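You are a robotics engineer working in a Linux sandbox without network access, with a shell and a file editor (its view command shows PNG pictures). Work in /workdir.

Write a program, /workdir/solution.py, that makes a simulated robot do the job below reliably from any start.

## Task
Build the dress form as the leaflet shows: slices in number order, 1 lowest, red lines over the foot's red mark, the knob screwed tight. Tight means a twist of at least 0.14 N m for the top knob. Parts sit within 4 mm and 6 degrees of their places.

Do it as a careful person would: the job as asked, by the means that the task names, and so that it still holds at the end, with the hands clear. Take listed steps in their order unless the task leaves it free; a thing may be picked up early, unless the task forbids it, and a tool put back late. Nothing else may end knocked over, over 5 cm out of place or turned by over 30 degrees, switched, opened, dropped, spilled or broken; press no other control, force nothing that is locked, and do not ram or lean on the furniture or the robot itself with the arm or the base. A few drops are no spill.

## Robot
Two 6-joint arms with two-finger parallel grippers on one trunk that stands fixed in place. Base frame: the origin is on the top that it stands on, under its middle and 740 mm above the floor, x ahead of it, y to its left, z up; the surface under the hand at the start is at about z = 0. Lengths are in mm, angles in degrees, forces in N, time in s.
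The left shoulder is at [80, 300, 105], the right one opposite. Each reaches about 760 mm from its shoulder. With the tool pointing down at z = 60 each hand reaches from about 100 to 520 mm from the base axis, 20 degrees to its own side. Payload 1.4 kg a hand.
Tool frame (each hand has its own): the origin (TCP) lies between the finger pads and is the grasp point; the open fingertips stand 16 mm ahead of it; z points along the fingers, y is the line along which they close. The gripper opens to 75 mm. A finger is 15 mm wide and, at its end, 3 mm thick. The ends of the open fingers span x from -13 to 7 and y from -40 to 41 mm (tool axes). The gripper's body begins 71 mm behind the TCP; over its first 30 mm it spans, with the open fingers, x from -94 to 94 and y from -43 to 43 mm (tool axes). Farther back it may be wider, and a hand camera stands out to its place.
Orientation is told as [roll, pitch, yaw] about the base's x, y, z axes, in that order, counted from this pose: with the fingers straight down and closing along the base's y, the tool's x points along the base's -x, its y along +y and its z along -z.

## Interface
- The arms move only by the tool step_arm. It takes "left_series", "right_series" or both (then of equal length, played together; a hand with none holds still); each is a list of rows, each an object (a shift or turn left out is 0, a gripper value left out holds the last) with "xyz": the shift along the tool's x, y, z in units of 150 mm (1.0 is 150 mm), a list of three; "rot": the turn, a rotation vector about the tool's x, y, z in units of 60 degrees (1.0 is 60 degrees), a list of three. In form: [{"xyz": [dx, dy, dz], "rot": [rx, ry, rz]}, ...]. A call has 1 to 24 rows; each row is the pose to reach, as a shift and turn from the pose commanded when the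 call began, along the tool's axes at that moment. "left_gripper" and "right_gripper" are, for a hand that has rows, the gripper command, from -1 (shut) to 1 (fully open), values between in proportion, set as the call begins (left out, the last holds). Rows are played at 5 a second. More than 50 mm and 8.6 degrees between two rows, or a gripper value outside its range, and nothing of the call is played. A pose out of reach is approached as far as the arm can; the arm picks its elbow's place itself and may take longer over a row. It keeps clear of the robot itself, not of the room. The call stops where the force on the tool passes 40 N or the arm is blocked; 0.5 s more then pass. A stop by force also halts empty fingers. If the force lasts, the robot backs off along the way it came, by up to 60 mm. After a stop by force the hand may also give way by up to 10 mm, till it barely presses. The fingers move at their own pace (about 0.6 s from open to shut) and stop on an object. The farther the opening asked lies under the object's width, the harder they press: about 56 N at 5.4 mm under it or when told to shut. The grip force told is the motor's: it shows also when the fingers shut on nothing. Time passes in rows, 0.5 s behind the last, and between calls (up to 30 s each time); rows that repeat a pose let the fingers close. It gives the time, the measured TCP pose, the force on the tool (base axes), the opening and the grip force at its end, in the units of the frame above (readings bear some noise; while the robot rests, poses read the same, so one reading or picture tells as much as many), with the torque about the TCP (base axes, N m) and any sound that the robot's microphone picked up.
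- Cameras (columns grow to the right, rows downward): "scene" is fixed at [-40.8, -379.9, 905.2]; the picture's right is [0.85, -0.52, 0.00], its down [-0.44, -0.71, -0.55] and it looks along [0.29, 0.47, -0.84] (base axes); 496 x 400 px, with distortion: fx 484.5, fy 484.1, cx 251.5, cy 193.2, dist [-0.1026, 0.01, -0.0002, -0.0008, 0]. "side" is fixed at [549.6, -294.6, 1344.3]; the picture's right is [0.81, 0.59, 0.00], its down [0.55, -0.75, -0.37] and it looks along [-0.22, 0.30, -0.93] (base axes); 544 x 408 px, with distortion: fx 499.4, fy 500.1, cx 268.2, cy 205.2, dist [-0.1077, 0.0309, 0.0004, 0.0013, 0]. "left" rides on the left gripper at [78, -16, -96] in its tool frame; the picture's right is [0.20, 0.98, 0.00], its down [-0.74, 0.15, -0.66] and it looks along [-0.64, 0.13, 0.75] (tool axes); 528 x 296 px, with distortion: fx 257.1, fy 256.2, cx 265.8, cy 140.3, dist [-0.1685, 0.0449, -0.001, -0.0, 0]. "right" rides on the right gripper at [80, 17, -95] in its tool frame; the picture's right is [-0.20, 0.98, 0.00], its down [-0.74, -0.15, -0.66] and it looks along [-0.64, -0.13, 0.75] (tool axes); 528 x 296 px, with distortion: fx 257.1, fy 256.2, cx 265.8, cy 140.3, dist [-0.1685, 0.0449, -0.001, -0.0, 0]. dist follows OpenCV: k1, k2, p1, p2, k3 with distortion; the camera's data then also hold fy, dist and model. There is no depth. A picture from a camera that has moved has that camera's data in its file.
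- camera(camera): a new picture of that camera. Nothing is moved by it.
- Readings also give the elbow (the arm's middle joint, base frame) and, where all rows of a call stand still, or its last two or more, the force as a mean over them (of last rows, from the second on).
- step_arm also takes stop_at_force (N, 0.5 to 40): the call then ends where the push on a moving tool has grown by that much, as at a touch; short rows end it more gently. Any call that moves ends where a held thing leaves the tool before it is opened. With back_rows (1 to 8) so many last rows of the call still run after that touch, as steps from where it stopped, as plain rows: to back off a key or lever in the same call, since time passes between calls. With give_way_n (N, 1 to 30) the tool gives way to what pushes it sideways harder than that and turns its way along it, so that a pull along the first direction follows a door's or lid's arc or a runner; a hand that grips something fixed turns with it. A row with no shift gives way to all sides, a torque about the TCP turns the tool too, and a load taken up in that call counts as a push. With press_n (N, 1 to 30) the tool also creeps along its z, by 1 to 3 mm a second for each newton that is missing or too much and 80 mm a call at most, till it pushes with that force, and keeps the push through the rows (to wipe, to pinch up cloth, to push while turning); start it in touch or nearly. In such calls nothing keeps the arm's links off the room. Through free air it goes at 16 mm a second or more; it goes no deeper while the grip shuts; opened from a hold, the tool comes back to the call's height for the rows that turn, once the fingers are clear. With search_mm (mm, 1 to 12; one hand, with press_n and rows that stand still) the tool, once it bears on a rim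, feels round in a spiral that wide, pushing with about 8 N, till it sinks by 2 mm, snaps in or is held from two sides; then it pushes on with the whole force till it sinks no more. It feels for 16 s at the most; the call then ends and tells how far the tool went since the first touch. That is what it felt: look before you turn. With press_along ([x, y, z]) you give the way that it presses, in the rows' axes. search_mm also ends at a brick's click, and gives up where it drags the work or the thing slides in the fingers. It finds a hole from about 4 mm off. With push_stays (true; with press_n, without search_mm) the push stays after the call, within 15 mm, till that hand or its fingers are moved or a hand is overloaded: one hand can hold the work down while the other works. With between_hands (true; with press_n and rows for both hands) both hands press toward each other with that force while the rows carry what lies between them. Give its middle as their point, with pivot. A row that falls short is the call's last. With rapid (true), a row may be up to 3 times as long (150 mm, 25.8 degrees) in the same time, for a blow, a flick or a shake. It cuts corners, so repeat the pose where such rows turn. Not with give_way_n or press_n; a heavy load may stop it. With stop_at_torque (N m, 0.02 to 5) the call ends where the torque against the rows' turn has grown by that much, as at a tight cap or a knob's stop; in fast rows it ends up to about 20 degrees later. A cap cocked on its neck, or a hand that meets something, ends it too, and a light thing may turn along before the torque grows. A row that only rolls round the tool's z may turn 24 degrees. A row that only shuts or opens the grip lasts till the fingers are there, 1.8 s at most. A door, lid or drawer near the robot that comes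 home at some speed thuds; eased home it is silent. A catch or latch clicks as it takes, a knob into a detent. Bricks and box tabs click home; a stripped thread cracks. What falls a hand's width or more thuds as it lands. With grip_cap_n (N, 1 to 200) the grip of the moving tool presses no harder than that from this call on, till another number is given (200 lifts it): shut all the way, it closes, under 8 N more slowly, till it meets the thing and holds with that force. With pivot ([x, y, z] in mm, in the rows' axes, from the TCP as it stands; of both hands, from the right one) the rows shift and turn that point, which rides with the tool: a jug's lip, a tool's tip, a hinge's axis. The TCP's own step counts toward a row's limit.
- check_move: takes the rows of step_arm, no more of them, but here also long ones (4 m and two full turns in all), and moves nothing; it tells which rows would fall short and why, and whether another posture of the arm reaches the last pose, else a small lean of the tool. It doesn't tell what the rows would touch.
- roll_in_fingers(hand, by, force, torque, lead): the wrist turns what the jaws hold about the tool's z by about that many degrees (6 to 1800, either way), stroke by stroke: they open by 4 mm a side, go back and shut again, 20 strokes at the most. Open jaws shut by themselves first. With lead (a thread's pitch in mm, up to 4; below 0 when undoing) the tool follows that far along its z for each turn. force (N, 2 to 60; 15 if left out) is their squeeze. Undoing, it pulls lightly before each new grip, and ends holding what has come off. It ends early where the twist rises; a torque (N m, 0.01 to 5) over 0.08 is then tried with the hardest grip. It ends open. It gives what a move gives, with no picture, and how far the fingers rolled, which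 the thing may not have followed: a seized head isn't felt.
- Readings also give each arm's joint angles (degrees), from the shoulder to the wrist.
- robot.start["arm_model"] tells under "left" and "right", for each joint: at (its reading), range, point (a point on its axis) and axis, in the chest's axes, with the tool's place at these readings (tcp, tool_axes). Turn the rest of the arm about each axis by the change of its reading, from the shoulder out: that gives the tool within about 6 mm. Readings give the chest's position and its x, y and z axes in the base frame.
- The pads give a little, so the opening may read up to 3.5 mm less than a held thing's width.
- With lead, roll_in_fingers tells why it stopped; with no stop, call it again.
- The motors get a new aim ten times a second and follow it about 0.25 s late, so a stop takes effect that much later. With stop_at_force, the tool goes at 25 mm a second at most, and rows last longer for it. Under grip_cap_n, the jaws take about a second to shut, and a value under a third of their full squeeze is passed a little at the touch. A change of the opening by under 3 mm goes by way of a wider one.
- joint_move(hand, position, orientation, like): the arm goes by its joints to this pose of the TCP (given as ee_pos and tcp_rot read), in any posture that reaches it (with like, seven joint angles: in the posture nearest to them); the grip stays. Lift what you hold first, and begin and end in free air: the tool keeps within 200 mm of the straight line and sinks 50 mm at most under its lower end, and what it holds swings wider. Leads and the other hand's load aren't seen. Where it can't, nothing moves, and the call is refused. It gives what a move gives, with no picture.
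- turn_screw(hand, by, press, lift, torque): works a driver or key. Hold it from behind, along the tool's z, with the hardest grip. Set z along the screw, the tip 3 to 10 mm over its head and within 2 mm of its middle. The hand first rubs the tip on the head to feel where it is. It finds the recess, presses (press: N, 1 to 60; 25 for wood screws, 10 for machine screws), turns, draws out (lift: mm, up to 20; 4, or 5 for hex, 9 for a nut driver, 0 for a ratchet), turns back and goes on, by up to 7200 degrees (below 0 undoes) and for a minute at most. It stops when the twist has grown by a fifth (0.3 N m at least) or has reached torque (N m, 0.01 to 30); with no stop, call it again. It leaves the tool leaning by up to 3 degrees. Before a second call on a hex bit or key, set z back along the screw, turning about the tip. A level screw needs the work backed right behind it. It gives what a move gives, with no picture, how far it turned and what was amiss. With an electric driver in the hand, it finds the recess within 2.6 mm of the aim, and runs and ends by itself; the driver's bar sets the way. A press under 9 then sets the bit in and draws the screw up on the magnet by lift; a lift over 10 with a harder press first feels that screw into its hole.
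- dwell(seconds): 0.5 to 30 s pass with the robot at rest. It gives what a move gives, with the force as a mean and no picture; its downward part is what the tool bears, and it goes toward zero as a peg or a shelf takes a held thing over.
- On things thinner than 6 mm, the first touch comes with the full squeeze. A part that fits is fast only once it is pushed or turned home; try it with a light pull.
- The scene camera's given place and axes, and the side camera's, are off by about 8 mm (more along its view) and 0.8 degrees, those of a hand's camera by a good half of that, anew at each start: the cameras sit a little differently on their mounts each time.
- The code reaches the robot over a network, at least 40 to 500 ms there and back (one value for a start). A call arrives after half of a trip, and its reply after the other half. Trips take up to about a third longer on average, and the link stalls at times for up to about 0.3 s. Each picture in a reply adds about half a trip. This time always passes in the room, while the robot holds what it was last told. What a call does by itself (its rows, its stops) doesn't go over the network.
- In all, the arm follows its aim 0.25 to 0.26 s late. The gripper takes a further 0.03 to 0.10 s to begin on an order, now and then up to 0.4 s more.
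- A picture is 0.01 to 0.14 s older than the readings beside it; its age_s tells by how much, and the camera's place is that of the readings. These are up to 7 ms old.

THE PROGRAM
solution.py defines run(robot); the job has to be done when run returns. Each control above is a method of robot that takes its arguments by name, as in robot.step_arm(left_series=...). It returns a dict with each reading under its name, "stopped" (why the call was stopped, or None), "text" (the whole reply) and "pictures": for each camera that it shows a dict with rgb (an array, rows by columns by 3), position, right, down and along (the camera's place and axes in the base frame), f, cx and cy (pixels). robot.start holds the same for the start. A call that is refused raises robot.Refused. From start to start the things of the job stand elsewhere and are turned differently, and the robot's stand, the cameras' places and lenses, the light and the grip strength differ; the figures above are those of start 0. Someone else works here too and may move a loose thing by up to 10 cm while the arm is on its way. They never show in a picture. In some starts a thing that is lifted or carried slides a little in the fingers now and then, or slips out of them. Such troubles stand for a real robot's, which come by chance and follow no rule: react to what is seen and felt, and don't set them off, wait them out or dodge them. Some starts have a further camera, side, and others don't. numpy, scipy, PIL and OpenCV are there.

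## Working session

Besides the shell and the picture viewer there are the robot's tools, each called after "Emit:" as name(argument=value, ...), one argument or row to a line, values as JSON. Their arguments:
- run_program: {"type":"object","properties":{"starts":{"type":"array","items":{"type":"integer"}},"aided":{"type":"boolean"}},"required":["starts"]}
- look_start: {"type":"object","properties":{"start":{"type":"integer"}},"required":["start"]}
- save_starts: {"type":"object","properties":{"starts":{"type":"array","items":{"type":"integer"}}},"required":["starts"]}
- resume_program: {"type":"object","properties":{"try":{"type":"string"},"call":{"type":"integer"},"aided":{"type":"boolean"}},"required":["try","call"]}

Start 0 reads:
t: 0.0
left_ee_pos: [395.1, 296.9, 113.8]
left_tcp_rot: [-0.2, 1.9, 0.0]
left_force: [0.7, -0.5, 0.5]
left_ft_torque: [-0.01, 0.01, 0.0]
left_grip_width: 75.1
left_gripper_force: 0.1
left_joint angles: [0.4, 25.8, 0.0, 75.7, 80.4, 89.8, 0.4]
left_elbow: [194.8, 299.0, 343.0]
right_ee_pos: [398.4, -297.7, 120.4]
right_tcp_rot: [0.0, 1.5, -0.2]
right_force: [-0.3, -0.4, 0.3]
right_ft_torque: [-0.03, -0.04, -0.01]
right_grip_width: 75.1
right_gripper_force: 0.1
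right_joint angles: [0.3, 26.4, 0.0, 73.3, 81.8, 89.9, 0.5]
right_elbow: [197.0, -298.9, 341.9]
chest position: [-0.1, -0.0, 104.9]
chest axes: [[1.0, 0.0, 0.0], [0.0, 1.0, 0.0], [0.0, 0.0, 1.0]]
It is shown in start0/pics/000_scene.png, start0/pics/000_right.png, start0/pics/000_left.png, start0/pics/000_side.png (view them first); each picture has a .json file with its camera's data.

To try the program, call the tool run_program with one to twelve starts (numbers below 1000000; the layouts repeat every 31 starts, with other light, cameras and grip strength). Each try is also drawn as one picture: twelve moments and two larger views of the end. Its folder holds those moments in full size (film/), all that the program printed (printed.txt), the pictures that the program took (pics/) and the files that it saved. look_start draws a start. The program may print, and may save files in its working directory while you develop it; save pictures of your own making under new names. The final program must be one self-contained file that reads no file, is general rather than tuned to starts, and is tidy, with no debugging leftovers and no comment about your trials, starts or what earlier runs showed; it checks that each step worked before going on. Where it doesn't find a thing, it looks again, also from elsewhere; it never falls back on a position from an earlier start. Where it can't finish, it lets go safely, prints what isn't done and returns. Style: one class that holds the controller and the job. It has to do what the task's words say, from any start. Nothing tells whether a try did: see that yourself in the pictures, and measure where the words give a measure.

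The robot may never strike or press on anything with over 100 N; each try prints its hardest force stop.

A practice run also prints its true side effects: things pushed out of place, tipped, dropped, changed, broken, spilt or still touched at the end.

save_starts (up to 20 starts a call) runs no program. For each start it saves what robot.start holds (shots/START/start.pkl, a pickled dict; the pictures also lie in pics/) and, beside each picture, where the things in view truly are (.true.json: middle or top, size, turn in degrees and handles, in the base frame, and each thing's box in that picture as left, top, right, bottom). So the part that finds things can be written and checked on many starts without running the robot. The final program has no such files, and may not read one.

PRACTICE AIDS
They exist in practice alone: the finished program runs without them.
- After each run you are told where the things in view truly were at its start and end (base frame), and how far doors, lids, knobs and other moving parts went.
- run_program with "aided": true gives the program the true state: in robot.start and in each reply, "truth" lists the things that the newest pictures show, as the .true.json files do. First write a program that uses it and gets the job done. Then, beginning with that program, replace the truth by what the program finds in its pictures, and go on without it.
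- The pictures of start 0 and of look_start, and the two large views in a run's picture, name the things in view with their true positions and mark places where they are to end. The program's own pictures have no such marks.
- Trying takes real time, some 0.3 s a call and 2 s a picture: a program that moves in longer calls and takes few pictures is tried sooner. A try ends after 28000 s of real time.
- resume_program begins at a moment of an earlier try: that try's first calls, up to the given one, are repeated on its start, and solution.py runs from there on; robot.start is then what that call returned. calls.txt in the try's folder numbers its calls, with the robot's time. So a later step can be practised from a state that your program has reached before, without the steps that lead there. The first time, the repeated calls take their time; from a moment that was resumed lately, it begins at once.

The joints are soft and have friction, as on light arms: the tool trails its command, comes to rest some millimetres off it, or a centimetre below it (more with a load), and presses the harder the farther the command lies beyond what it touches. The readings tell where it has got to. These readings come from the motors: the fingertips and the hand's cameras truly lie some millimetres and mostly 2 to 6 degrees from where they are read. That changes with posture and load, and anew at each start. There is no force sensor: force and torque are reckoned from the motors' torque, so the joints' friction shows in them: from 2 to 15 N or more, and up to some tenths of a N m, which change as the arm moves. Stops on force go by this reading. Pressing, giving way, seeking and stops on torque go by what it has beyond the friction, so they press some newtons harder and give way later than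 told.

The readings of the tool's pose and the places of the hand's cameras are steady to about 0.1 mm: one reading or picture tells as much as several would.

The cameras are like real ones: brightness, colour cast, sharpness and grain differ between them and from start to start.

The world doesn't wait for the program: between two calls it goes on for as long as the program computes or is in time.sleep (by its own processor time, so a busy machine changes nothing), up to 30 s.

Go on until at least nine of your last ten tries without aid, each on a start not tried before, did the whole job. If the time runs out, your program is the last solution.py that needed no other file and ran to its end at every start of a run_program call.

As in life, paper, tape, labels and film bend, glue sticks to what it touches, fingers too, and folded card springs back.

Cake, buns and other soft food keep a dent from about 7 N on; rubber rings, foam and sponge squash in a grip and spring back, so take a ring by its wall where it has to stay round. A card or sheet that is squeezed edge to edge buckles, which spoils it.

```bash
cd /workdir; ls -laR . | head -60; nproc; free -g; python3 -V; pip list 2>/dev/null
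```

```text
.:
total 16
drwxr-xr-x  4 agent agent 4096 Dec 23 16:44 .
drwxr-xr-x 22 root  root  4096 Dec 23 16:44 ..
drwxr-xr-x  2 agent agent 4096 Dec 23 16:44 pics
drwxr-xr-x  3 agent agent 4096 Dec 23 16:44 start0

./pics:
total 8
drwxr-xr-x 2 agent agent 4096 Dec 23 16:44 .
drwxr-xr-x 4 agent agent 4096 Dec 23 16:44 ..

./start0:
total 12
drwxr-xr-x 3 agent agent 4096 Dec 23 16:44 .
drwxr-xr-x 4 agent agent 4096 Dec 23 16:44 ..
drwxr-xr-x 2 agent agent 4096 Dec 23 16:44 pics

./start0/pics:
total 1104
drwxr-xr-x 2 agent agent   4096 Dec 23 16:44 .
drwxr-xr-x 3 agent agent   4096 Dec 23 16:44 ..
-rw-r--r-- 1 agent agent    270 Jan  1  1970 000_left.json
-rw-r--r-- 1 agent agent 233454 Jan  1  1970 000_left.png
-rw-r--r-- 1 agent agent    274 Jan  1  1970 000_right.json
-rw-r--r-- 1 agent agent 201963 Jan  1  1970 000_right.png
-rw-r--r-- 1 agent agent    272 Jan  1  1970 000_scene.json
-rw-r--r-- 1 agent agent 336212 Jan  1  1970 000_scene.png
-rw-r--r-- 1 agent agent    272 Jan  1  1970 000_side.json
-rw-r--r-- 1 agent agent 326074 Jan  1  1970 000_side.png
2
               total        used        free      shared  buff/cache   available
Mem:               3           0           3           0           0           3
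Swap:              0           0           0
Python 3.13.15
```

View /workdir/start0/pics/000_scene.png

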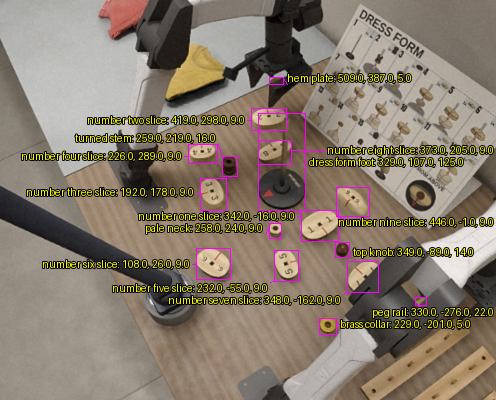

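View /workdir/start0/pics/000_side.png

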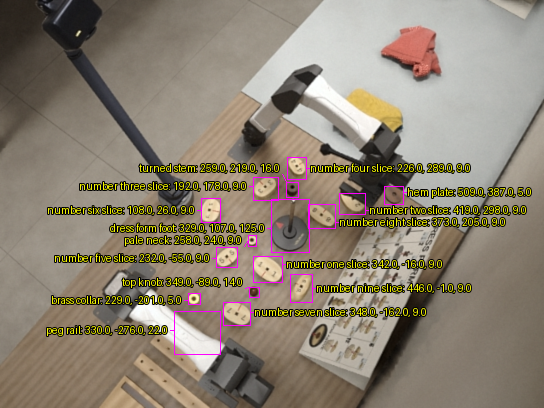

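View /workdir/start0/pics/000_left.png

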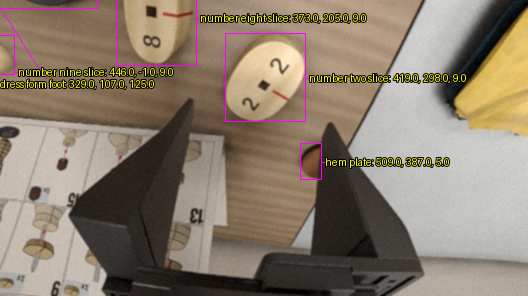

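View /workdir/start0/pics/000_right.png

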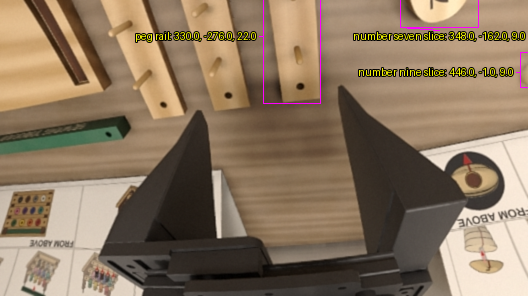

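Emit:
save_starts(
  starts=[0,1,2,3,4,5,6,7,8,9,10,11,12,13,14,15,16,17,18,19],
)

```text
shots/0: start.pkl, pics/000_scene.true.json, pics/000_right.true.json, pics/000_left.true.json, pics/000_side.true.json
shots/1: start.pkl, pics/000_scene.true.json, pics/000_right.true.json, pics/000_left.true.json, pics/000_side.true.json
shots/2: start.pkl, pics/000_scene.true.json, pics/000_right.true.json, pics/000_left.true.json, pics/000_side.true.json
shots/3: start.pkl, pics/000_scene.true.json, pics/000_right.true.json, pics/000_left.true.json, pics/000_side.true.json
shots/4: start.pkl, pics/000_scene.true.json, pics/000_right.true.json, pics/000_left.true.json, pics/000_side.true.json
shots/5: start.pkl, pics/000_scene.true.json, pics/000_right.true.json, pics/000_left.true.json, pics/000_side.true.json
shots/6: start.pkl, pics/000_scene.true.json, pics/000_right.true.json, pics/000_left.true.json, pics/000_side.true.json
shots/7: start.pkl, pics/000_scene.true.json, pics/000_right.true.json, pics/000_left.true.json, pics/000_side.true.json
shots/8: start.pkl, pics/000_scene.true.json, pics/000_right.true.json, pics/000_left.true.json, pics/000_side.true.json
shots/9: start.pkl, pics/000_scene.true.json, pics/000_right.true.json, pics/000_left.true.json, pics/000_side.true.json
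shots/10: start.pkl, pics/000_scene.true.json, pics/000_right.true.json, pics/000_left.true.json, pics/000_side.true.json
shots/11: start.pkl, pics/000_scene.true.json, pics/000_right.true.json, pics/000_left.true.json, pics/000_side.true.json
shots/12: start.pkl, pics/000_scene.true.json, pics/000_right.true.json, pics/000_left.true.json, pics/000_side.true.json
shots/13: start.pkl, pics/000_scene.true.json, pics/000_right.true.json, pics/000_left.true.json, pics/000_side.true.json
shots/14: start.pkl, pics/000_scene.true.json, pics/000_right.true.json, pics/000_left.true.json, pics/000_side.true.json
shots/15: start.pkl, pics/000_scene.true.json, pics/000_right.true.json, pics/000_left.true.json, pics/000_side.true.json
shots/16: start.pkl, pics/000_scene.true.json, pics/000_right.true.json, pics/000_left.true.json, pics/000_side.true.json
shots/17: start.pkl, pics/000_scene.true.json, pics/000_right.true.json, pics/000_left.true.json, pics/000_side.true.json
shots/18: start.pkl, pics/000_scene.true.json, pics/000_right.true.json, pics/000_left.true.json, pics/000_side.true.json
shots/19: start.pkl, pics/000_scene.true.json, pics/000_right.true.json, pics/000_left.true.json, pics/000_side.true.json
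```

```bash
cd /workdir; cat start0/pics/*.json; python3 -c "
import numpy, scipy, cv2, PIL; print(numpy.__version__, scipy.__version__, cv2.__version__, PIL.__version__)
import importlib
for m in ['torch','sklearn','matplotlib','skimage','numba']:
    try: importlib.import_module(m); print(m,'ok')
    except Exception as e: print(m,'no')
"; which gcc g++; fc-list | head
```

```text
{"position": [319.0, 281.3, 213.3], "right": [-0.2032, 0.9792, 0.0033], "down": [0.7595, 0.1555, 0.6317], "along": [0.618, 0.1308, -0.7753], "f": 257.1, "cx": 265.8, "cy": 140.3, "fy": 256.2, "dist": [-0.1685, 0.0449, -0.001, -0.0, 0], "model": "radial", "age_s": 0.029}{"position": [320.9, -281.2, 215.9], "right": [0.2056, 0.9786, -0.0044], "down": [0.7554, -0.1558, 0.6364], "along": [0.6222, -0.1342, -0.7713], "f": 257.1, "cx": 265.8, "cy": 140.3, "fy": 256.2, "dist": [-0.1685, 0.0449, -0.001, -0.0, 0], "model": "radial", "age_s": 0.032}{"position": [-40.8, -379.9, 905.2], "right": [0.852, -0.5235, 0.0], "down": [-0.4385, -0.7137, -0.5462], "along": [0.2859, 0.4653, -0.8377], "f": 484.5, "cx": 251.5, "cy": 193.2, "fy": 484.1, "dist": [-0.1026, 0.01, -0.0002, -0.0008, 0], "model": "radial", "age_s": 0.11}{"position": [549.6, -294.6, 1344.3], "right": [0.8058, 0.5922, 0.0], "down": [0.55, -0.7484, -0.3707], "along": [-0.2195, 0.2987, -0.9287], "f": 499.4, "cx": 268.2, "cy": 205.2, "fy": 500.1, "dist": [-0.1077, 0.0309, 0.0004, 0.0013, 0], "model": "radial", "age_s": 0.073}2.3.5 1.16.1 4.12.0 12.3.0
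torch no
sklearn no
matplotlib no
skimage no
numba nowhich: no gcc in (/usr/local/sbin:/usr/local/bin:/usr/sbin:/usr/bin:/sbin:/bin)
which: no g++ in (/usr/local/sbin:/usr/local/bin:/usr/sbin:/usr/bin:/sbin:/bin)
bash: fc-list: command not found
```

```bash
cd /workdir; ls shots/0 shots/0/pics; cat shots/0/pics/000_scene.true.json; echo; python3 -c "
import pickle
s=pickle.load(open('shots/0/start.pkl','rb'))
for k,v in s.items():
    if k=='pictures':
        for c,p in v.items(): print(c,{a:(b if a!='rgb' else b.shape) for a,b in p.items()})
    else: print(k,repr(v))
"
```

```text
shots/0:
pics
start.pkl

shots/0/pics:
000_left.json
000_left.png
000_left.true.json
000_right.json
000_right.png
000_right.true.json
000_scene.json
000_scene.png
000_scene.true.json
000_side.json
000_side.png
000_side.true.json
{"time_s": 0.0, "things": [{"name": "dress form foot", "centre": [329.0, 107.0, 125.0], "size": [106.0, 106.0, 250.0], "yaw": -91.0, "tilt": 0, "foot_top_z": [0.0, 250.0], "box": [258, 113, 305, 210]}, {"name": "turned stem", "centre": [259.0, 219.0, 16.0], "size": [32.0, 30.0, 32.0], "yaw": 3.0, "tilt": 0, "foot_top_z": [0.0, 32.0], "box": [222, 156, 237, 176]}, {"name": "hem plate", "centre": [509.0, 387.0, 5.0], "size": [54.0, 51.0, 9.0], "yaw": -16.0, "tilt": 0, "foot_top_z": [0.0, 9.0], "box": [269, 77, 283, 84]}, {"name": "number one slice", "centre": [342.0, -16.0, 9.0], "size": [86.0, 56.0, 17.0], "yaw": 0.0, "tilt": 0, "foot_top_z": [0.0, 17.0], "box": [301, 210, 338, 241]}, {"name": "number two slice", "centre": [419.0, 298.0, 9.0], "size": [86.0, 56.0, 17.0], "yaw": 158.0, "tilt": 0, "foot_top_z": [0.0, 17.0], "box": [251, 108, 286, 130]}, {"name": "number three slice", "centre": [192.0, 178.0, 9.0], "size": [82.0, 54.0, 17.0], "yaw": -101.0, "tilt": 0,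 "foot_top_z": [0.0, 17.0], "box": [200, 178, 226, 210]}, {"name": "number four slice", "centre": [226.0, 289.0, 9.0], "size": [70.0, 47.0, 17.0], "yaw": 158.0, "tilt": 0, "foot_top_z": [0.0, 17.0], "box": [188, 144, 217, 163]}, {"name": "number five slice", "centre": [232.0, -55.0, 9.0], "size": [63.0, 44.0, 17.0], "yaw": 76.0, "tilt": 0, "foot_top_z": [0.0, 17.0], "box": [274, 250, 298, 281]}, {"name": "number six slice", "centre": [108.0, 26.0, 9.0], "size": [71.0, 52.0, 17.0], "yaw": 114.0, "tilt": 0, "foot_top_z": [0.0, 17.0], "box": [196, 248, 230, 279]}, {"name": "number seven slice", "centre": [348.0, -162.0, 9.0], "size": [77.0, 54.0, 17.0], "yaw": -170.0, "tilt": 0, "foot_top_z": [0.0, 17.0], "box": [347, 261, 378, 292]}, {"name": "number eight slice", "centre": [373.0, 205.0, 9.0], "size": [87.0, 52.0, 17.0], "yaw": 179.0, "tilt": 0, "foot_top_z": [0.0, 17.0], "box": [258, 140, 291, 164]}, {"name": "number nine slice", "centre": [446.0, -1.0, 9.0], "size": [87.0, 42.0, 17.0], "yaw": -84.0, "tilt": 0, "foot_top_z": [0.0, 17.0], "box": [336, 187, 369, 216]}, {"name": "pale neck", "centre": [258.0, 24.0, 9.0], "size": [26.0, 25.0, 18.0], "yaw": 86.0, "tilt": 0, "foot_top_z": [0.0, 18.0], "box": [269, 223, 281, 238]}, {"name": "brass collar", "centre": [229.0, -201.0, 5.0], "size": [30.0, 29.0, 9.0], "yaw": 144.0, "tilt": 0, "foot_top_z": [0.0, 9.0], "box": [319, 318, 336, 334]}, {"name": "top knob", "centre": [349.0, -89.0, 14.0], "size": [26.0, 26.0, 27.0], "yaw": -45.0, "tilt": 0, "foot_top_z": [0.0, 27.0], "box": [335, 242, 349, 257]}, {"name": "peg rail", "centre": [330.0, -276.0, 22.0], "size": [240.0, 36.0, 44.0], "yaw": 0.0, "tilt": 0, "foot_top_z": [0.0, 44.0], "box": [415, 297, 426, 305]}]}
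stopped None
text 't: 0.0\nleft_ee_pos: [395.1, 296.9, 113.8]\nleft_tcp_rot: [-0.2, 1.9, 0.0]\nleft_force: [0.7, -0.5, 0.5]\nleft_ft_torque: [-0.01, 0.01, 0.0]\nleft_grip_width: 75.1\nleft_gripper_force: 0.1\nleft_joint angles: [0.4, 25.8, 0.0, 75.7, 80.4, 89.8, 0.4]\nleft_elbow: [194.8, 299.0, 343.0]\nright_ee_pos: [398.4, -297.7, 120.4]\nright_tcp_rot: [0.0, 1.5, -0.2]\nright_force: [-0.3, -0.4, 0.3]\nright_ft_torque: [-0.03, -0.04, -0.01]\nright_grip_width: 75.1\nright_gripper_force: 0.1\nright_joint angles: [0.3, 26.4, 0.0, 73.3, 81.8, 89.9, 0.5]\nright_elbow: [197.0, -298.9, 341.9]\nchest position: [-0.1, -0.0, 104.9]\nchest axes: [[1.0, 0.0, 0.0], [0.0, 1.0, 0.0], [0.0, 0.0, 1.0]]'
t 0.0
left_ee_pos [395.1, 296.9, 113.8]
left_tcp_rot [-0.2, 1.9, 0.0]
left_force [0.7, -0.5, 0.5]
left_ft_torque [-0.01, 0.01, 0.0]
left_grip_width 75.1
left_gripper_force 0.1
left_joint angles [0.4, 25.8, 0.0, 75.7, 80.4, 89.8, 0.4]
left_elbow [194.8, 299.0, 343.0]
right_ee_pos [398.4, -297.7, 120.4]
right_tcp_rot [0.0, 1.5, -0.2]
right_force [-0.3, -0.4, 0.3]
right_ft_torque [-0.03, -0.04, -0.01]
right_grip_width 75.1
right_gripper_force 0.1
right_joint angles [0.3, 26.4, 0.0, 73.3, 81.8, 89.9, 0.5]
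right_elbow [197.0, -298.9, 341.9]
chest position [-0.1, -0.0, 104.9]
chest axes [[1.0, 0.0, 0.0], [0.0, 1.0, 0.0], [0.0, 0.0, 1.0]]
scene {'position': array([ -40.8, -379.9,  905.2]), 'right': array([ 0.852 , -0.5235,  0.    ]), 'down': array([-0.4385, -0.7137, -0.5462]), 'along': array([ 0.2859,  0.4653, -0.8377]), 'f': 484.5, 'cx': 251.5, 'cy': 193.2, 'fy': 484.1, 'dist': array([-0.1026,  0.01  , -0.0002, -0.0008,  0.    ]), 'model': 'radial', 'age_s': 0.11, 'rgb': (400, 496, 3)}
right {'position': array([ 320.9, -281.2,  215.9]), 'right': array([ 0.2056,  0.9786, -0.0044]), 'down': array([ 0.7554, -0.1558,  0.6364]), 'along': array([ 0.6222, -0.1342, -0.7713]), 'f': 257.1, 'cx': 265.8, 'cy': 140.3, 'fy': 256.2, 'dist': array([-0.1685,  0.0449, -0.001 , -0.    ,  0.    ]), 'model': 'radial', 'age_s': 0.032, 'rgb': (296, 528, 3)}
left {'position': array([319. , 281.3, 213.3]), 'right': array([-0.2032,  0.9792,  0.0033]), 'down': array([0.7595, 0.1555, 0.6317]), 'along': array([ 0.618 ,  0.1308, -0.7753]), 'f': 257.1, 'cx': 265.8, 'cy': 140.3, 'fy': 256.2, 'dist': array([-0.1685,  0.0449, -0.001 , -0.    ,  0.    ]), 'model': 'radial', 'age_s': 0.029, 'rgb': (296, 528, 3)}
side {'position': array([ 549.6, -294.6, 1344.3]), 'right': array([0.8058, 0.5922, 0.    ]), 'down': array([ 0.55  , -0.7484, -0.3707]), 'along': array([-0.2195,  0.2987, -0.9287]), 'f': 499.4, 'cx': 268.2, 'cy': 205.2, 'fy': 500.1, 'dist': array([-0.1077,  0.0309,  0.0004,  0.0013,  0.    ]), 'model': 'radial', 'age_s': 0.073, 'rgb': (408, 544, 3)}
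arm_model {'left': {'at': [0.36, 25.79, 0.0, 75.72, 80.37, 89.77, 0.37], 'range': [[-148.0, 173.0], [-88.0, 118.0], [0.0, 0.0], [2.0, 175.0], [-88.0, 88.0], [2.0, 178.0], [-118.0, 118.0]], 'point': [[60.0, 300.0, -40.9], [80.0, 299.8, 0.0], [80.0, 299.8, 0.0], [194.9, 299.1, 237.7], [446.9, 297.5, 247.6], [484.0, 297.3, 172.4], [443.3, 297.4, 138.4]], 'axis': [[0.0, 0.0, -1.0], [0.0063, 1.0, 0.0], [0.0, 0.0, 0.0], [0.0063, 1.0, 0.0], [0.0063, 1.0, 0.0], [0.9994, -0.0063, -0.0329], [0.0329, 0.0039, 0.9995]], 'slides': [False, False, False, False, False, False, False], 'tcp': [395.0, 296.9, 8.9], 'tool_axes': [[-0.9995, -0.0002, 0.0329], [-0.0003, 1.0, -0.0038], [-0.0329, -0.0039, -0.9995]]}, 'right': {'at': [0.3, 26.4, 0.0, 73.31, 81.84, 89.95, 0.46], 'range': [[-148.0, 173.0], [-88.0, 118.0], [0.0, 0.0], [2.0, 175.0], [-88.0, 88.0], [2.0, 178.0], [-118.0, 118.0]], 'point': [[60.0, -300.0, -40.9], [80.0, -299.9, 0.0], [80.0, -299.9, 0.0], [197.4, -299.3, 236.5], [449.0, -297.9, 254.3], [486.5, -297.8, 179.3], [446.0, -297.9, 145.1]], 'axis': [[0.0, 0.0, 1.0], [-0.0053, 1.0, 0.0], [0.0, 0.0, 0.0], [-0.0053, 1.0, 0.0], [-0.0053, 1.0, 0.0], [-0.9996, -0.0053, 0.027], [-0.027, 0.0008, -0.9996]], 'slides': [False, False, False, False, False, False, False], 'tcp': [398.5, -297.7, 15.3], 'tool_axes': [[-0.9996, 0.0027, 0.027], [0.0027, 1.0, 0.0007], [-0.027, 0.0008, -0.9996]]}}
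```

```bash
cd /workdir; mkdir -p v; python3 -c "
import cv2,numpy as np
ims=[cv2.imread(f'shots/{i}/pics/000_scene.png') for i in range(20)]
print([i.shape for i in ims])
cv2.imwrite('v/a.png',cv2.resize(ims[0],None,fx=3,fy=3,interpolation=cv2.INTER_CUBIC))
ims=[cv2.resize(i,(496,400)) for i in ims]
cv2.imwrite('v/b.png',np.vstack([np.hstack(ims[r*4:r*4+4]) for r in range(3)]))
"
```

```text
[(400, 496, 3), (400, 496, 3), (400, 496, 3), (400, 496, 3), (400, 496, 3), (400, 496, 3), (400, 496, 3), (400, 496, 3), (400, 496, 3), (400, 496, 3), (400, 496, 3), (400, 496, 3), (400, 496, 3), (400, 496, 3), (400, 496, 3), (400, 496, 3), (400, 496, 3), (400, 496, 3), (400, 496, 3), (400, 496, 3)]
```

View /workdir/v/a.png

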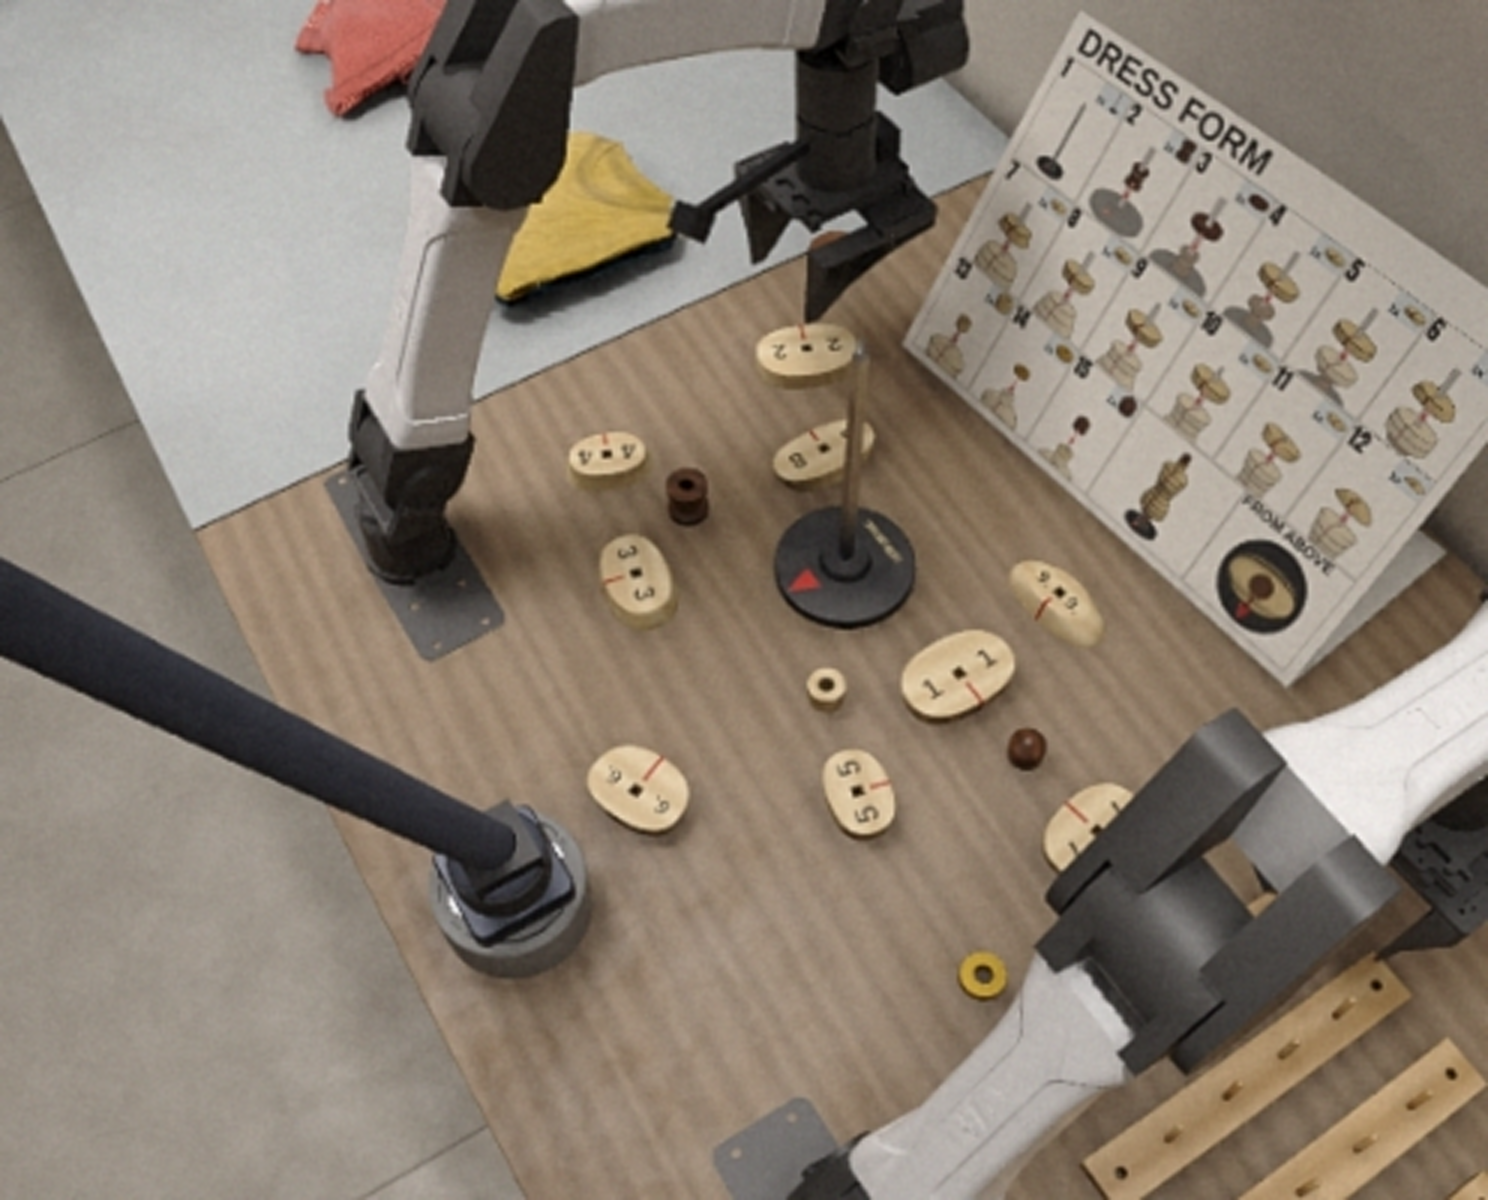

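View /workdir/v/b.png

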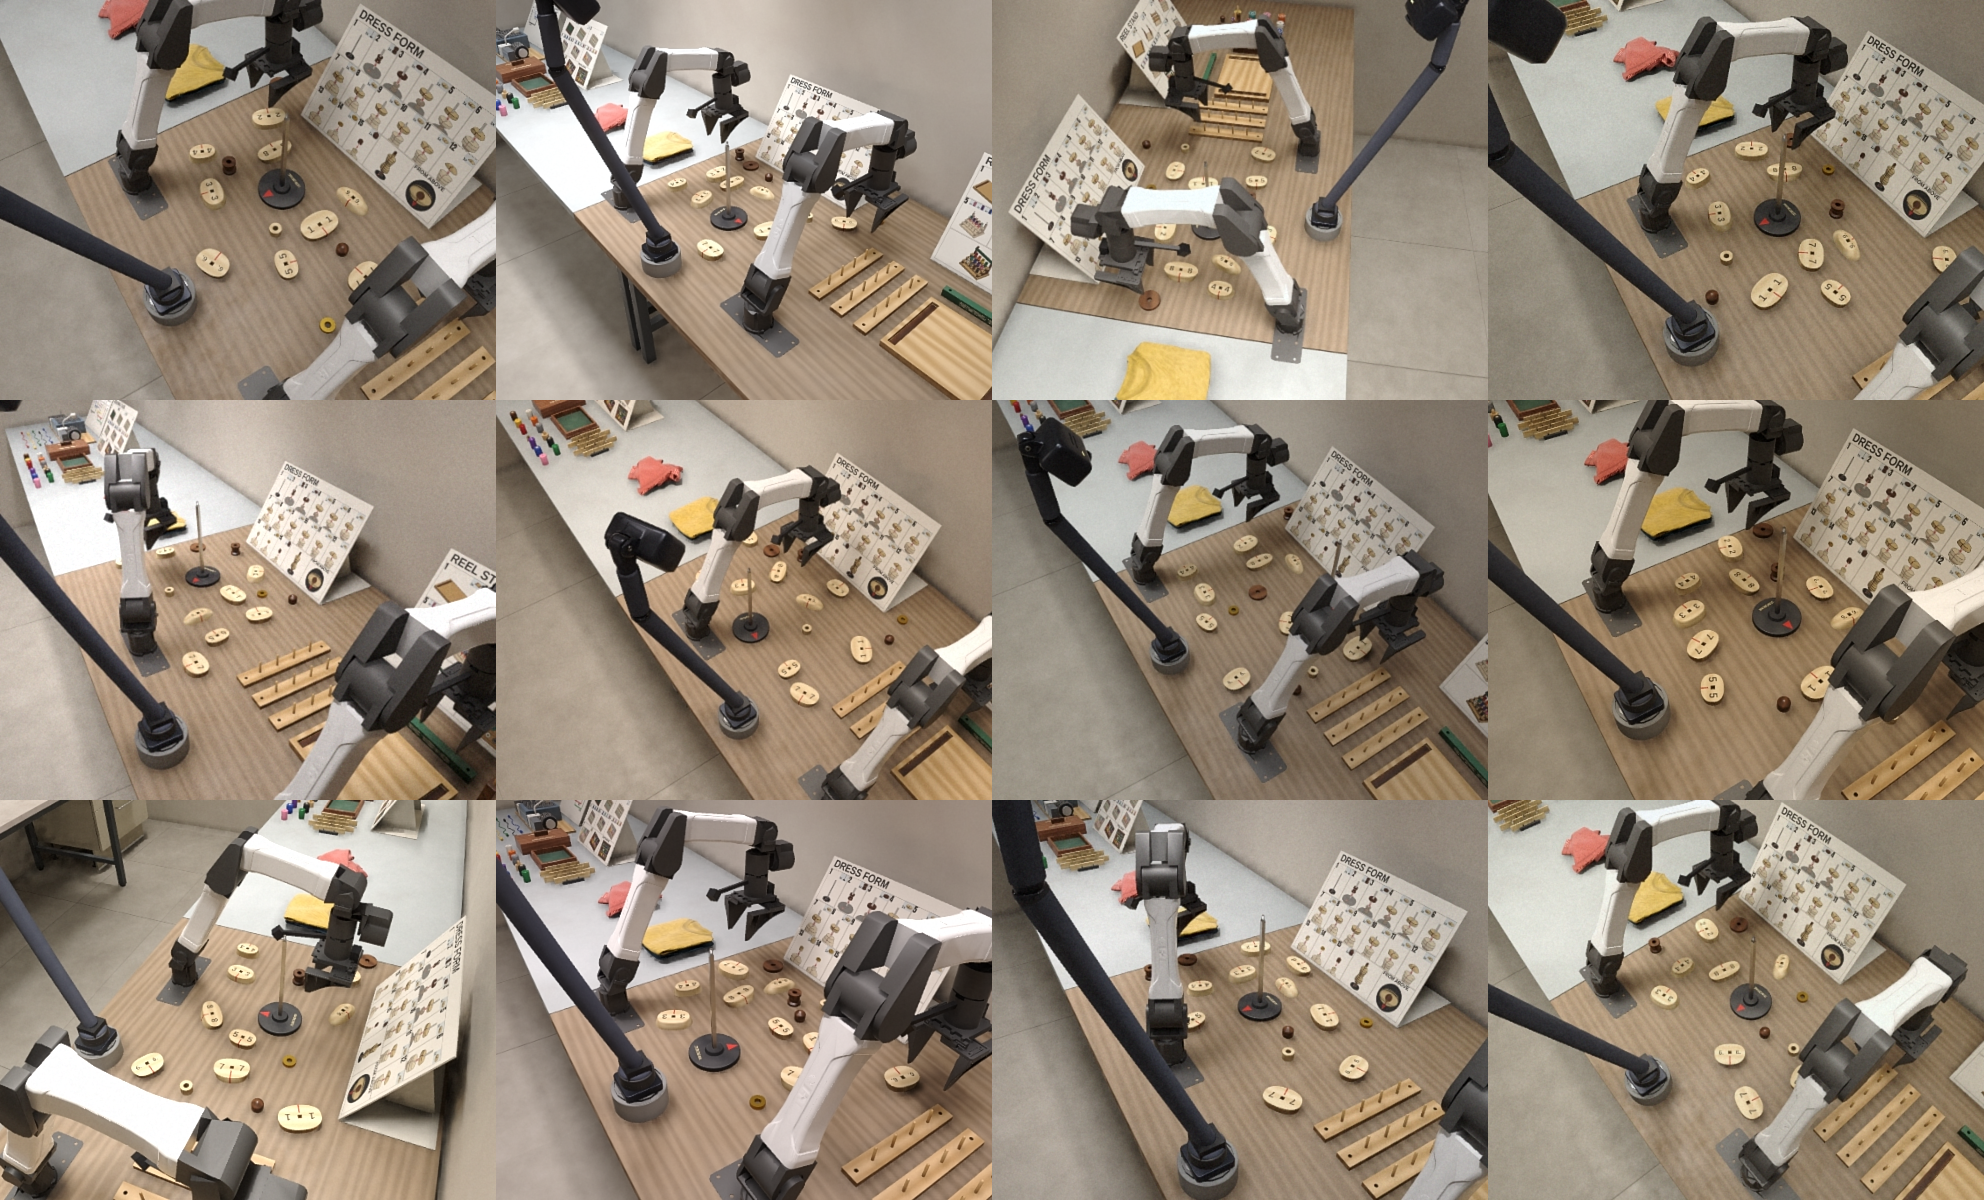

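Emit:
save_starts(
  starts=[20,21,22,23,24,25,26,27,28,29,30],
)

```text
shots/20: start.pkl, pics/000_scene.true.json, pics/000_right.true.json, pics/000_left.true.json, pics/000_side.true.json
shots/21: start.pkl, pics/000_scene.true.json, pics/000_right.true.json, pics/000_left.true.json, pics/000_side.true.json
shots/22: start.pkl, pics/000_scene.true.json, pics/000_right.true.json, pics/000_left.true.json, pics/000_side.true.json
shots/23: start.pkl, pics/000_scene.true.json, pics/000_right.true.json, pics/000_left.true.json, pics/000_side.true.json
shots/24: start.pkl, pics/000_scene.true.json, pics/000_right.true.json, pics/000_left.true.json, pics/000_side.true.json
shots/25: start.pkl, pics/000_scene.true.json, pics/000_right.true.json, pics/000_left.true.json, pics/000_side.true.json
shots/26: start.pkl, pics/000_scene.true.json, pics/000_right.true.json, pics/000_left.true.json, pics/000_side.true.json
shots/27: start.pkl, pics/000_scene.true.json, pics/000_right.true.json, pics/000_left.true.json, pics/000_side.true.json
shots/28: start.pkl, pics/000_scene.true.json, pics/000_right.true.json, pics/000_left.true.json, pics/000_side.true.json
shots/29: start.pkl, pics/000_scene.true.json, pics/000_right.true.json, pics/000_left.true.json, pics/000_side.true.json
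shots/30: start.pkl, pics/000_scene.true.json, pics/000_right.true.json, pics/000_left.true.json, pics/000_side.true.json
```

```bash
cd /workdir; cat > lay.py <<'E'
import json,glob,pickle,numpy as np
def truth(i):
    T={}
    for f in glob.glob(f'shots/{i}/pics/*.true.json'):
        for t in json.load(open(f))['things']: T[t['name']]=t
    return T
if __name__=='__main__':
    import collections
    A=collections.defaultdict(list)
    for i in range(31):
        T=truth(i); s=pickle.load(open(f'shots/{i}/start.pkl','rb'))
        print(i,len(T),list(s['pictures']),s['left_ee_pos'],s['right_ee_pos'],s['left_tcp_rot'],T.get('dress form foot',{}).get('centre'),T.get('dress form foot',{}).get('yaw'),s['pictures']['scene']['position'])
        for n,t in T.items(): A[n].append(t['centre']+[t['yaw'],t['tilt']]+t['size'])
    np.set_printoptions(linewidth=200,suppress=True)
    for n,a in A.items():
        a=np.array(a); print(n,len(a),a.min(0),a.max(0))
E
python3 lay.py
```

```text
0 16 ['scene', 'right', 'left', 'side'] [395.1, 296.9, 113.8] [398.4, -297.7, 120.4] [-0.2, 1.9, 0.0] [329.0, 107.0, 125.0] -91.0 [ -40.8 -379.9  905.2]
1 16 ['scene', 'right', 'left', 'side'] [399.4, 297.2, 120.6] [395.5, -296.8, 122.9] [-0.2, 0.8, 0.0] [247.0, 40.0, 125.0] 11.0 [-442.4 -853.9  839.6]
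2 16 ['scene', 'right', 'left', 'side'] [398.7, 296.6, 119.6] [395.3, -297.4, 122.3] [-0.2, 1.0, 0.0] [306.0, 42.0, 125.0] -86.0 [  75.6  854.7 1078.8]
3 16 ['scene', 'right', 'left', 'side'] [396.8, 297.1, 114.0] [398.3, -297.2, 120.6] [-0.2, 1.3, -0.1] [300.0, 168.0, 125.0] -88.0 [-119.6 -382.4  834.4]
4 16 ['scene', 'right', 'left', 'side'] [189.0, 625.2, 113.6] [398.0, -297.2, 120.5] [0.4, -0.1, -0.1] [320.0, 511.0, 125.0] -61.0 [-111.8 -547.5  730.9]
5 16 ['scene', 'right', 'left', 'side'] [397.9, 296.7, 113.0] [398.2, -297.0, 120.1] [-0.3, 1.1, -0.1] [189.0, 221.0, 125.0] -14.0 [-283.2 -503.6 1143.5]
6 16 ['scene', 'right', 'left', 'side'] [395.5, 297.6, 113.4] [397.8, -297.2, 120.1] [0.0, 1.7, 0.1] [462.0, -62.0, 125.0] 4.0 [-225.  -697.5 1091.2]
7 16 ['scene', 'right', 'left', 'side'] [397.9, 297.1, 105.8] [398.0, -296.7, 120.4] [-0.2, 1.1, 0.0] [344.0, 62.0, 125.0] 6.0 [-106.1 -485.3  811.2]
8 16 ['scene', 'right', 'left', 'side'] [398.4, 297.7, 115.6] [397.0, -297.0, 121.9] [0.0, 1.0, -0.1] [341.0, 245.0, 125.0] -87.0 [ 551.5 -519.2  813.6]
9 16 ['scene', 'right', 'left', 'side'] [397.9, 296.8, 113.7] [398.1, -297.3, 120.1] [-0.3, 1.1, 0.0] [178.0, 39.0, 125.0] 74.0 [-157.2 -580.   657.8]
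10 16 ['scene', 'right', 'left', 'side'] [188.1, 626.2, 119.2] [397.5, -297.1, 121.7] [1.0, -0.4, 0.1] [314.0, 351.0, 125.0] -89.0 [-200.5 -452.   741. ]
11 16 ['scene', 'right', 'left', 'side'] [398.7, 296.7, 113.0] [397.4, -297.2, 121.0] [-0.2, 1.0, 0.0] [319.0, 25.0, 125.0] -86.0 [ -79.4 -417.4  920.8]
12 16 ['scene', 'right', 'left', 'side'] [397.7, 297.1, 105.8] [417.9, -296.1, 130.8] [-0.2, 1.1, 0.0] [119.0, 153.0, 125.0] -162.0 [-320.6 -542.2 1134.7]
13 16 ['scene', 'right', 'left', 'side'] [187.8, 625.8, 114.4] [397.9, -297.1, 120.9] [0.2, 0.1, 0.2] [305.0, 450.0, 125.0] -90.0 [ -76.4 -399.3  898.4]
14 16 ['scene', 'right', 'left', 'side'] [396.4, 297.3, 113.3] [397.7, -296.9, 120.4] [-0.1, 1.5, 0.0] [186.0, 4.0, 125.0] -42.0 [-143.6 -381.4  828.6]
15 16 ['scene', 'right', 'left', 'side'] [398.3, 296.8, 113.8] [397.6, -297.1, 121.3] [-0.2, 1.1, 0.0] [287.0, -65.0, 125.0] 173.0 [ -72.3 -530.2  732.8]
16 16 ['scene', 'right', 'left', 'side'] [397.1, 297.2, 117.2] [397.3, -297.5, 121.6] [-0.2, 1.3, 0.0] [348.0, 42.0, 125.0] -89.0 [ -385.6 -1013.3  1126.6]
17 16 ['scene', 'right', 'left', 'side'] [397.8, 296.7, 114.8] [395.9, -297.3, 122.6] [-0.2, 1.1, 0.0] [354.0, 53.0, 125.0] -84.0 [-210.  -417.   786.9]
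18 16 ['scene', 'right', 'left', 'side'] [398.1, 296.2, 110.9] [398.2, -297.1, 120.5] [-0.4, 1.2, -0.1] [204.0, 53.0, 125.0] -1.0 [-433.4 -780.9  835.4]
19 16 ['scene', 'right', 'left', 'side'] [397.8, 297.2, 113.7] [397.6, -297.4, 120.3] [-0.2, 1.1, 0.0] [302.0, 115.0, 125.0] -73.0 [-283.2 -530.9 1131.1]
20 16 ['scene', 'right', 'left', 'side'] [397.4, 297.2, 113.3] [397.4, -297.2, 120.4] [-0.1, 1.3, 0.1] [299.0, -24.0, 125.0] 165.0 [ 558.9 -386.6  897.3]
21 16 ['scene', 'right', 'left', 'side'] [397.0, 297.2, 115.7] [395.5, -297.5, 123.0] [-0.2, 1.4, 0.1] [161.0, 35.0, 125.0] 95.0 [-155.6 -500.8  836.9]
22 16 ['scene', 'right', 'left', 'side'] [396.7, 297.1, 113.6] [397.7, -297.6, 120.8] [-0.1, 1.5, 0.0] [180.0, 38.0, 125.0] 118.0 [-278.1 -643.8 1070.7]
23 16 ['scene', 'right', 'left', 'side'] [396.5, 297.5, 111.0] [398.1, -296.8, 118.5] [0.0, 1.4, 0.1] [448.0, 49.0, 125.0] -105.0 [ -74.8 -459.   809.6]
24 16 ['scene', 'right', 'left', 'side'] [396.4, 297.4, 116.2] [397.7, -297.0, 120.9] [-0.2, 1.4, 0.1] [160.0, 144.0, 125.0] -42.0 [ -46.9 -432.6  901.8]
25 16 ['scene', 'right', 'left', 'side'] [396.9, 297.1, 119.5] [398.8, -297.3, 125.8] [-0.2, 1.4, 0.0] [271.0, 75.0, 125.0] -98.0 [-406.9 -924.8 1340.2]
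26 16 ['scene', 'right', 'left', 'side'] [397.0, 297.3, 116.0] [397.9, -296.5, 119.7] [-0.1, 1.3, 0.0] [330.0, 153.0, 125.0] -95.0 [-278.1 -500.4  664.2]
27 16 ['scene', 'right', 'left', 'side'] [394.8, 297.1, 114.9] [396.6, -297.0, 122.2] [-0.2, 1.9, 0.0] [306.0, 24.0, 125.0] -89.0 [ -95.4 -475.9  831.4]
28 16 ['scene', 'right', 'left', 'side'] [397.4, 297.0, 113.5] [398.0, -297.0, 120.9] [-0.2, 1.3, 0.0] [325.0, 71.0, 125.0] -94.0 [-209.8 -620.1 1092.9]
29 16 ['scene', 'right', 'left', 'side'] [397.6, 296.9, 117.5] [397.6, -297.3, 124.4] [-0.2, 1.2, 0.0] [305.0, 100.0, 125.0] -90.0 [-321.9 -963.7 1361.3]
30 16 ['scene', 'right', 'left', 'side'] [397.7, 296.9, 113.6] [398.1, -297.2, 120.3] [-0.3, 1.2, 0.0] [197.0, 29.0, 125.0] -153.0 [-125.8  647.   649.1]
dress form foot 31 [ 119.  -65.  125. -162.    0.  106.  106.  250.] [462. 511. 125. 173.   0. 106. 106. 250.]
turned stem 31 [ 124.  -58.   16. -177.    0.   32.   30.   32.] [582. 677.  16. 178.   0.  32.  30.  32.]
hem plate 31 [ 171.  -14.    5. -169.    0.   54.   51.    9.] [516. 691.   5. 176.   0.  54.  51.   9.]
number one slice 31 [ 155. -249.    9. -172.    0.   86.   56.   17.] [487. 375.   9. 175.   0.  86.  56.  17.]
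number two slice 31 [ 149.   73.    9. -180.    0.   86.   56.   17.] [490. 736.   9. 173.   0.  86.  56.  17.]
number three slice 31 [  89.  -32.    9. -177.    0.   82.   54.   17.] [466. 531.   9. 178.   0.  82.  54.  17.]
number four slice 31 [ 132.  178.    9. -178.    0.   70.   47.   17.] [310. 703.   9. 179.   0.  70.  47.  17.]
number five slice 31 [ 105. -254.    9. -179.    0.   63.   44.   17.] [483. 402.   9. 175.   0.  63.  44.  17.]
number six slice 31 [ 108. -249.    9. -179.    0.   71.   52.   17.] [536. 433.   9. 175.   0.  71.  52.  17.]
number seven slice 31 [ 103. -247.    9. -179.    0.   77.   54.   17.] [435. 171.   9. 171.   0.  77.  54.  17.]
number eight slice 31 [ 137.  -78.    9. -180.    0.   87.   52.   17.] [497. 585.   9. 179.   0.  87.  52.  17.]
number nine slice 31 [ 146.  -79.    9. -176.    0.   87.   42.   17.] [489. 518.   9. 175.   0.  87.  42.  17.]
pale neck 31 [ 110. -250.    9. -176.    0.   26.   25.   18.] [505. 481.   9. 167.   0.  26.  25.  18.]
brass collar 31 [ 164. -250.    5. -167.    0.   30.   29.    9.] [566. 351.   5. 177.   0.  30.  29.   9.]
top knob 31 [  74. -248.   14. -178.    0.   26.   26.   27.] [570. 388.  14. 171.   0.  26.  26.  27.]
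peg rail 28 [ 280. -326.   22.    0.    0.  240.   36.   44.] [ 330. -262.   22.    0.    0.  240.   36.   44.]
name bar 3 [ 455. -340.   11.  -90.    0.  240.   18.   22.] [ 455. -240.   11.  -90.    0.  240.   18.   22.]
```

Emit:
look_start(
  start=3,
)

```text
t: 0.0
left_ee_pos: [396.8, 297.1, 114.0]
left_tcp_rot: [-0.2, 1.3, -0.1]
left_force: [-0.5, 0.3, -0.5]
left_ft_torque: [0.01, 0.0, 0.0]
left_grip_width: 75.0
left_gripper_force: 0.1
left_joint angles: [0.3, 25.7, 0.0, 75.8, 79.9, 89.8, 0.3]
left_elbow: [194.2, 299.2, 342.9]
right_ee_pos: [398.3, -297.2, 120.6]
right_tcp_rot: [0.3, 1.5, 0.8]
right_force: [0.0, -0.4, 0.0]
right_ft_torque: [0.0, -0.01, 0.0]
right_grip_width: 75.0
right_gripper_force: 0.0
right_joint angles: [0.4, 26.4, 0.0, 73.3, 81.8, 89.7, -0.4]
right_elbow: [197.0, -299.1, 342.0]
chest position: [0.0, -0.1, 105.0]
chest axes: [[1.0, 0.0, 0.0], [0.0, 1.0, 0.0], [0.0, 0.0, 1.0]]
pictures: runs/003_start3/pics/000_scene.png, runs/003_start3/pics/000_right.png, runs/003_start3/pics/000_left.png, runs/003_start3/pics/000_side.png
```

```bash
cd /workdir; cat > laydraw.py <<'E'
import cv2,numpy as np
from lay import truth
def draw(i,S=0.42):
    T=truth(i); W,H=int(1200*S),int(760*S)
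    im=np.full((H,W,3),255,np.uint8)
    P=lambda x,y:(int((800-y)*S),int((680-x)*S))
    for y in(300,-300): cv2.circle(im,P(60,y),int(40*S),(0,0,0),-1)
    cv2.circle(im,P(0,0),3,(0,0,0),-1)
    for n,t in T.items():
        c=t['centre'];s=t['size'];a=t['yaw']
        col=(0,0,255) if 'foot' in n else (0,120,200) if 'slice' in n else (200,0,0)
        if n in('peg rail','name bar'):
            continue
        cv2.ellipse(im,P(c[0],c[1]),(int(s[0]/2*S),int(s[1]/2*S)),-a-90,0,360,col,1)
        lab=str('one two three four five six seven eight nine'.split().index(n.split()[1])+1) if 'slice' in n else n.split()[-1][:2]
        cv2.putText(im,lab,(P(c[0],c[1])[0]-4,P(c[0],c[1])[1]+4),0,0.35,(0,0,0),1)
    cv2.putText(im,str(i),(5,20),0,0.7,(0,0,0),2); cv2.rectangle(im,(0,0),(W-1,H-1),(0,0,0),1)
    return im
ims=[draw(i) for i in range(31)]; ims.append(ims[0])
cv2.imwrite('v/a.png',np.vstack([np.hstack(ims[r*4:r*4+4]) for r in range(4)]))
cv2.imwrite('v/b.png',np.vstack([np.hstack(ims[r*4:r*4+4]) for r in range(4,8)]))
E
python3 laydraw.py
```

```text
(no output)
```

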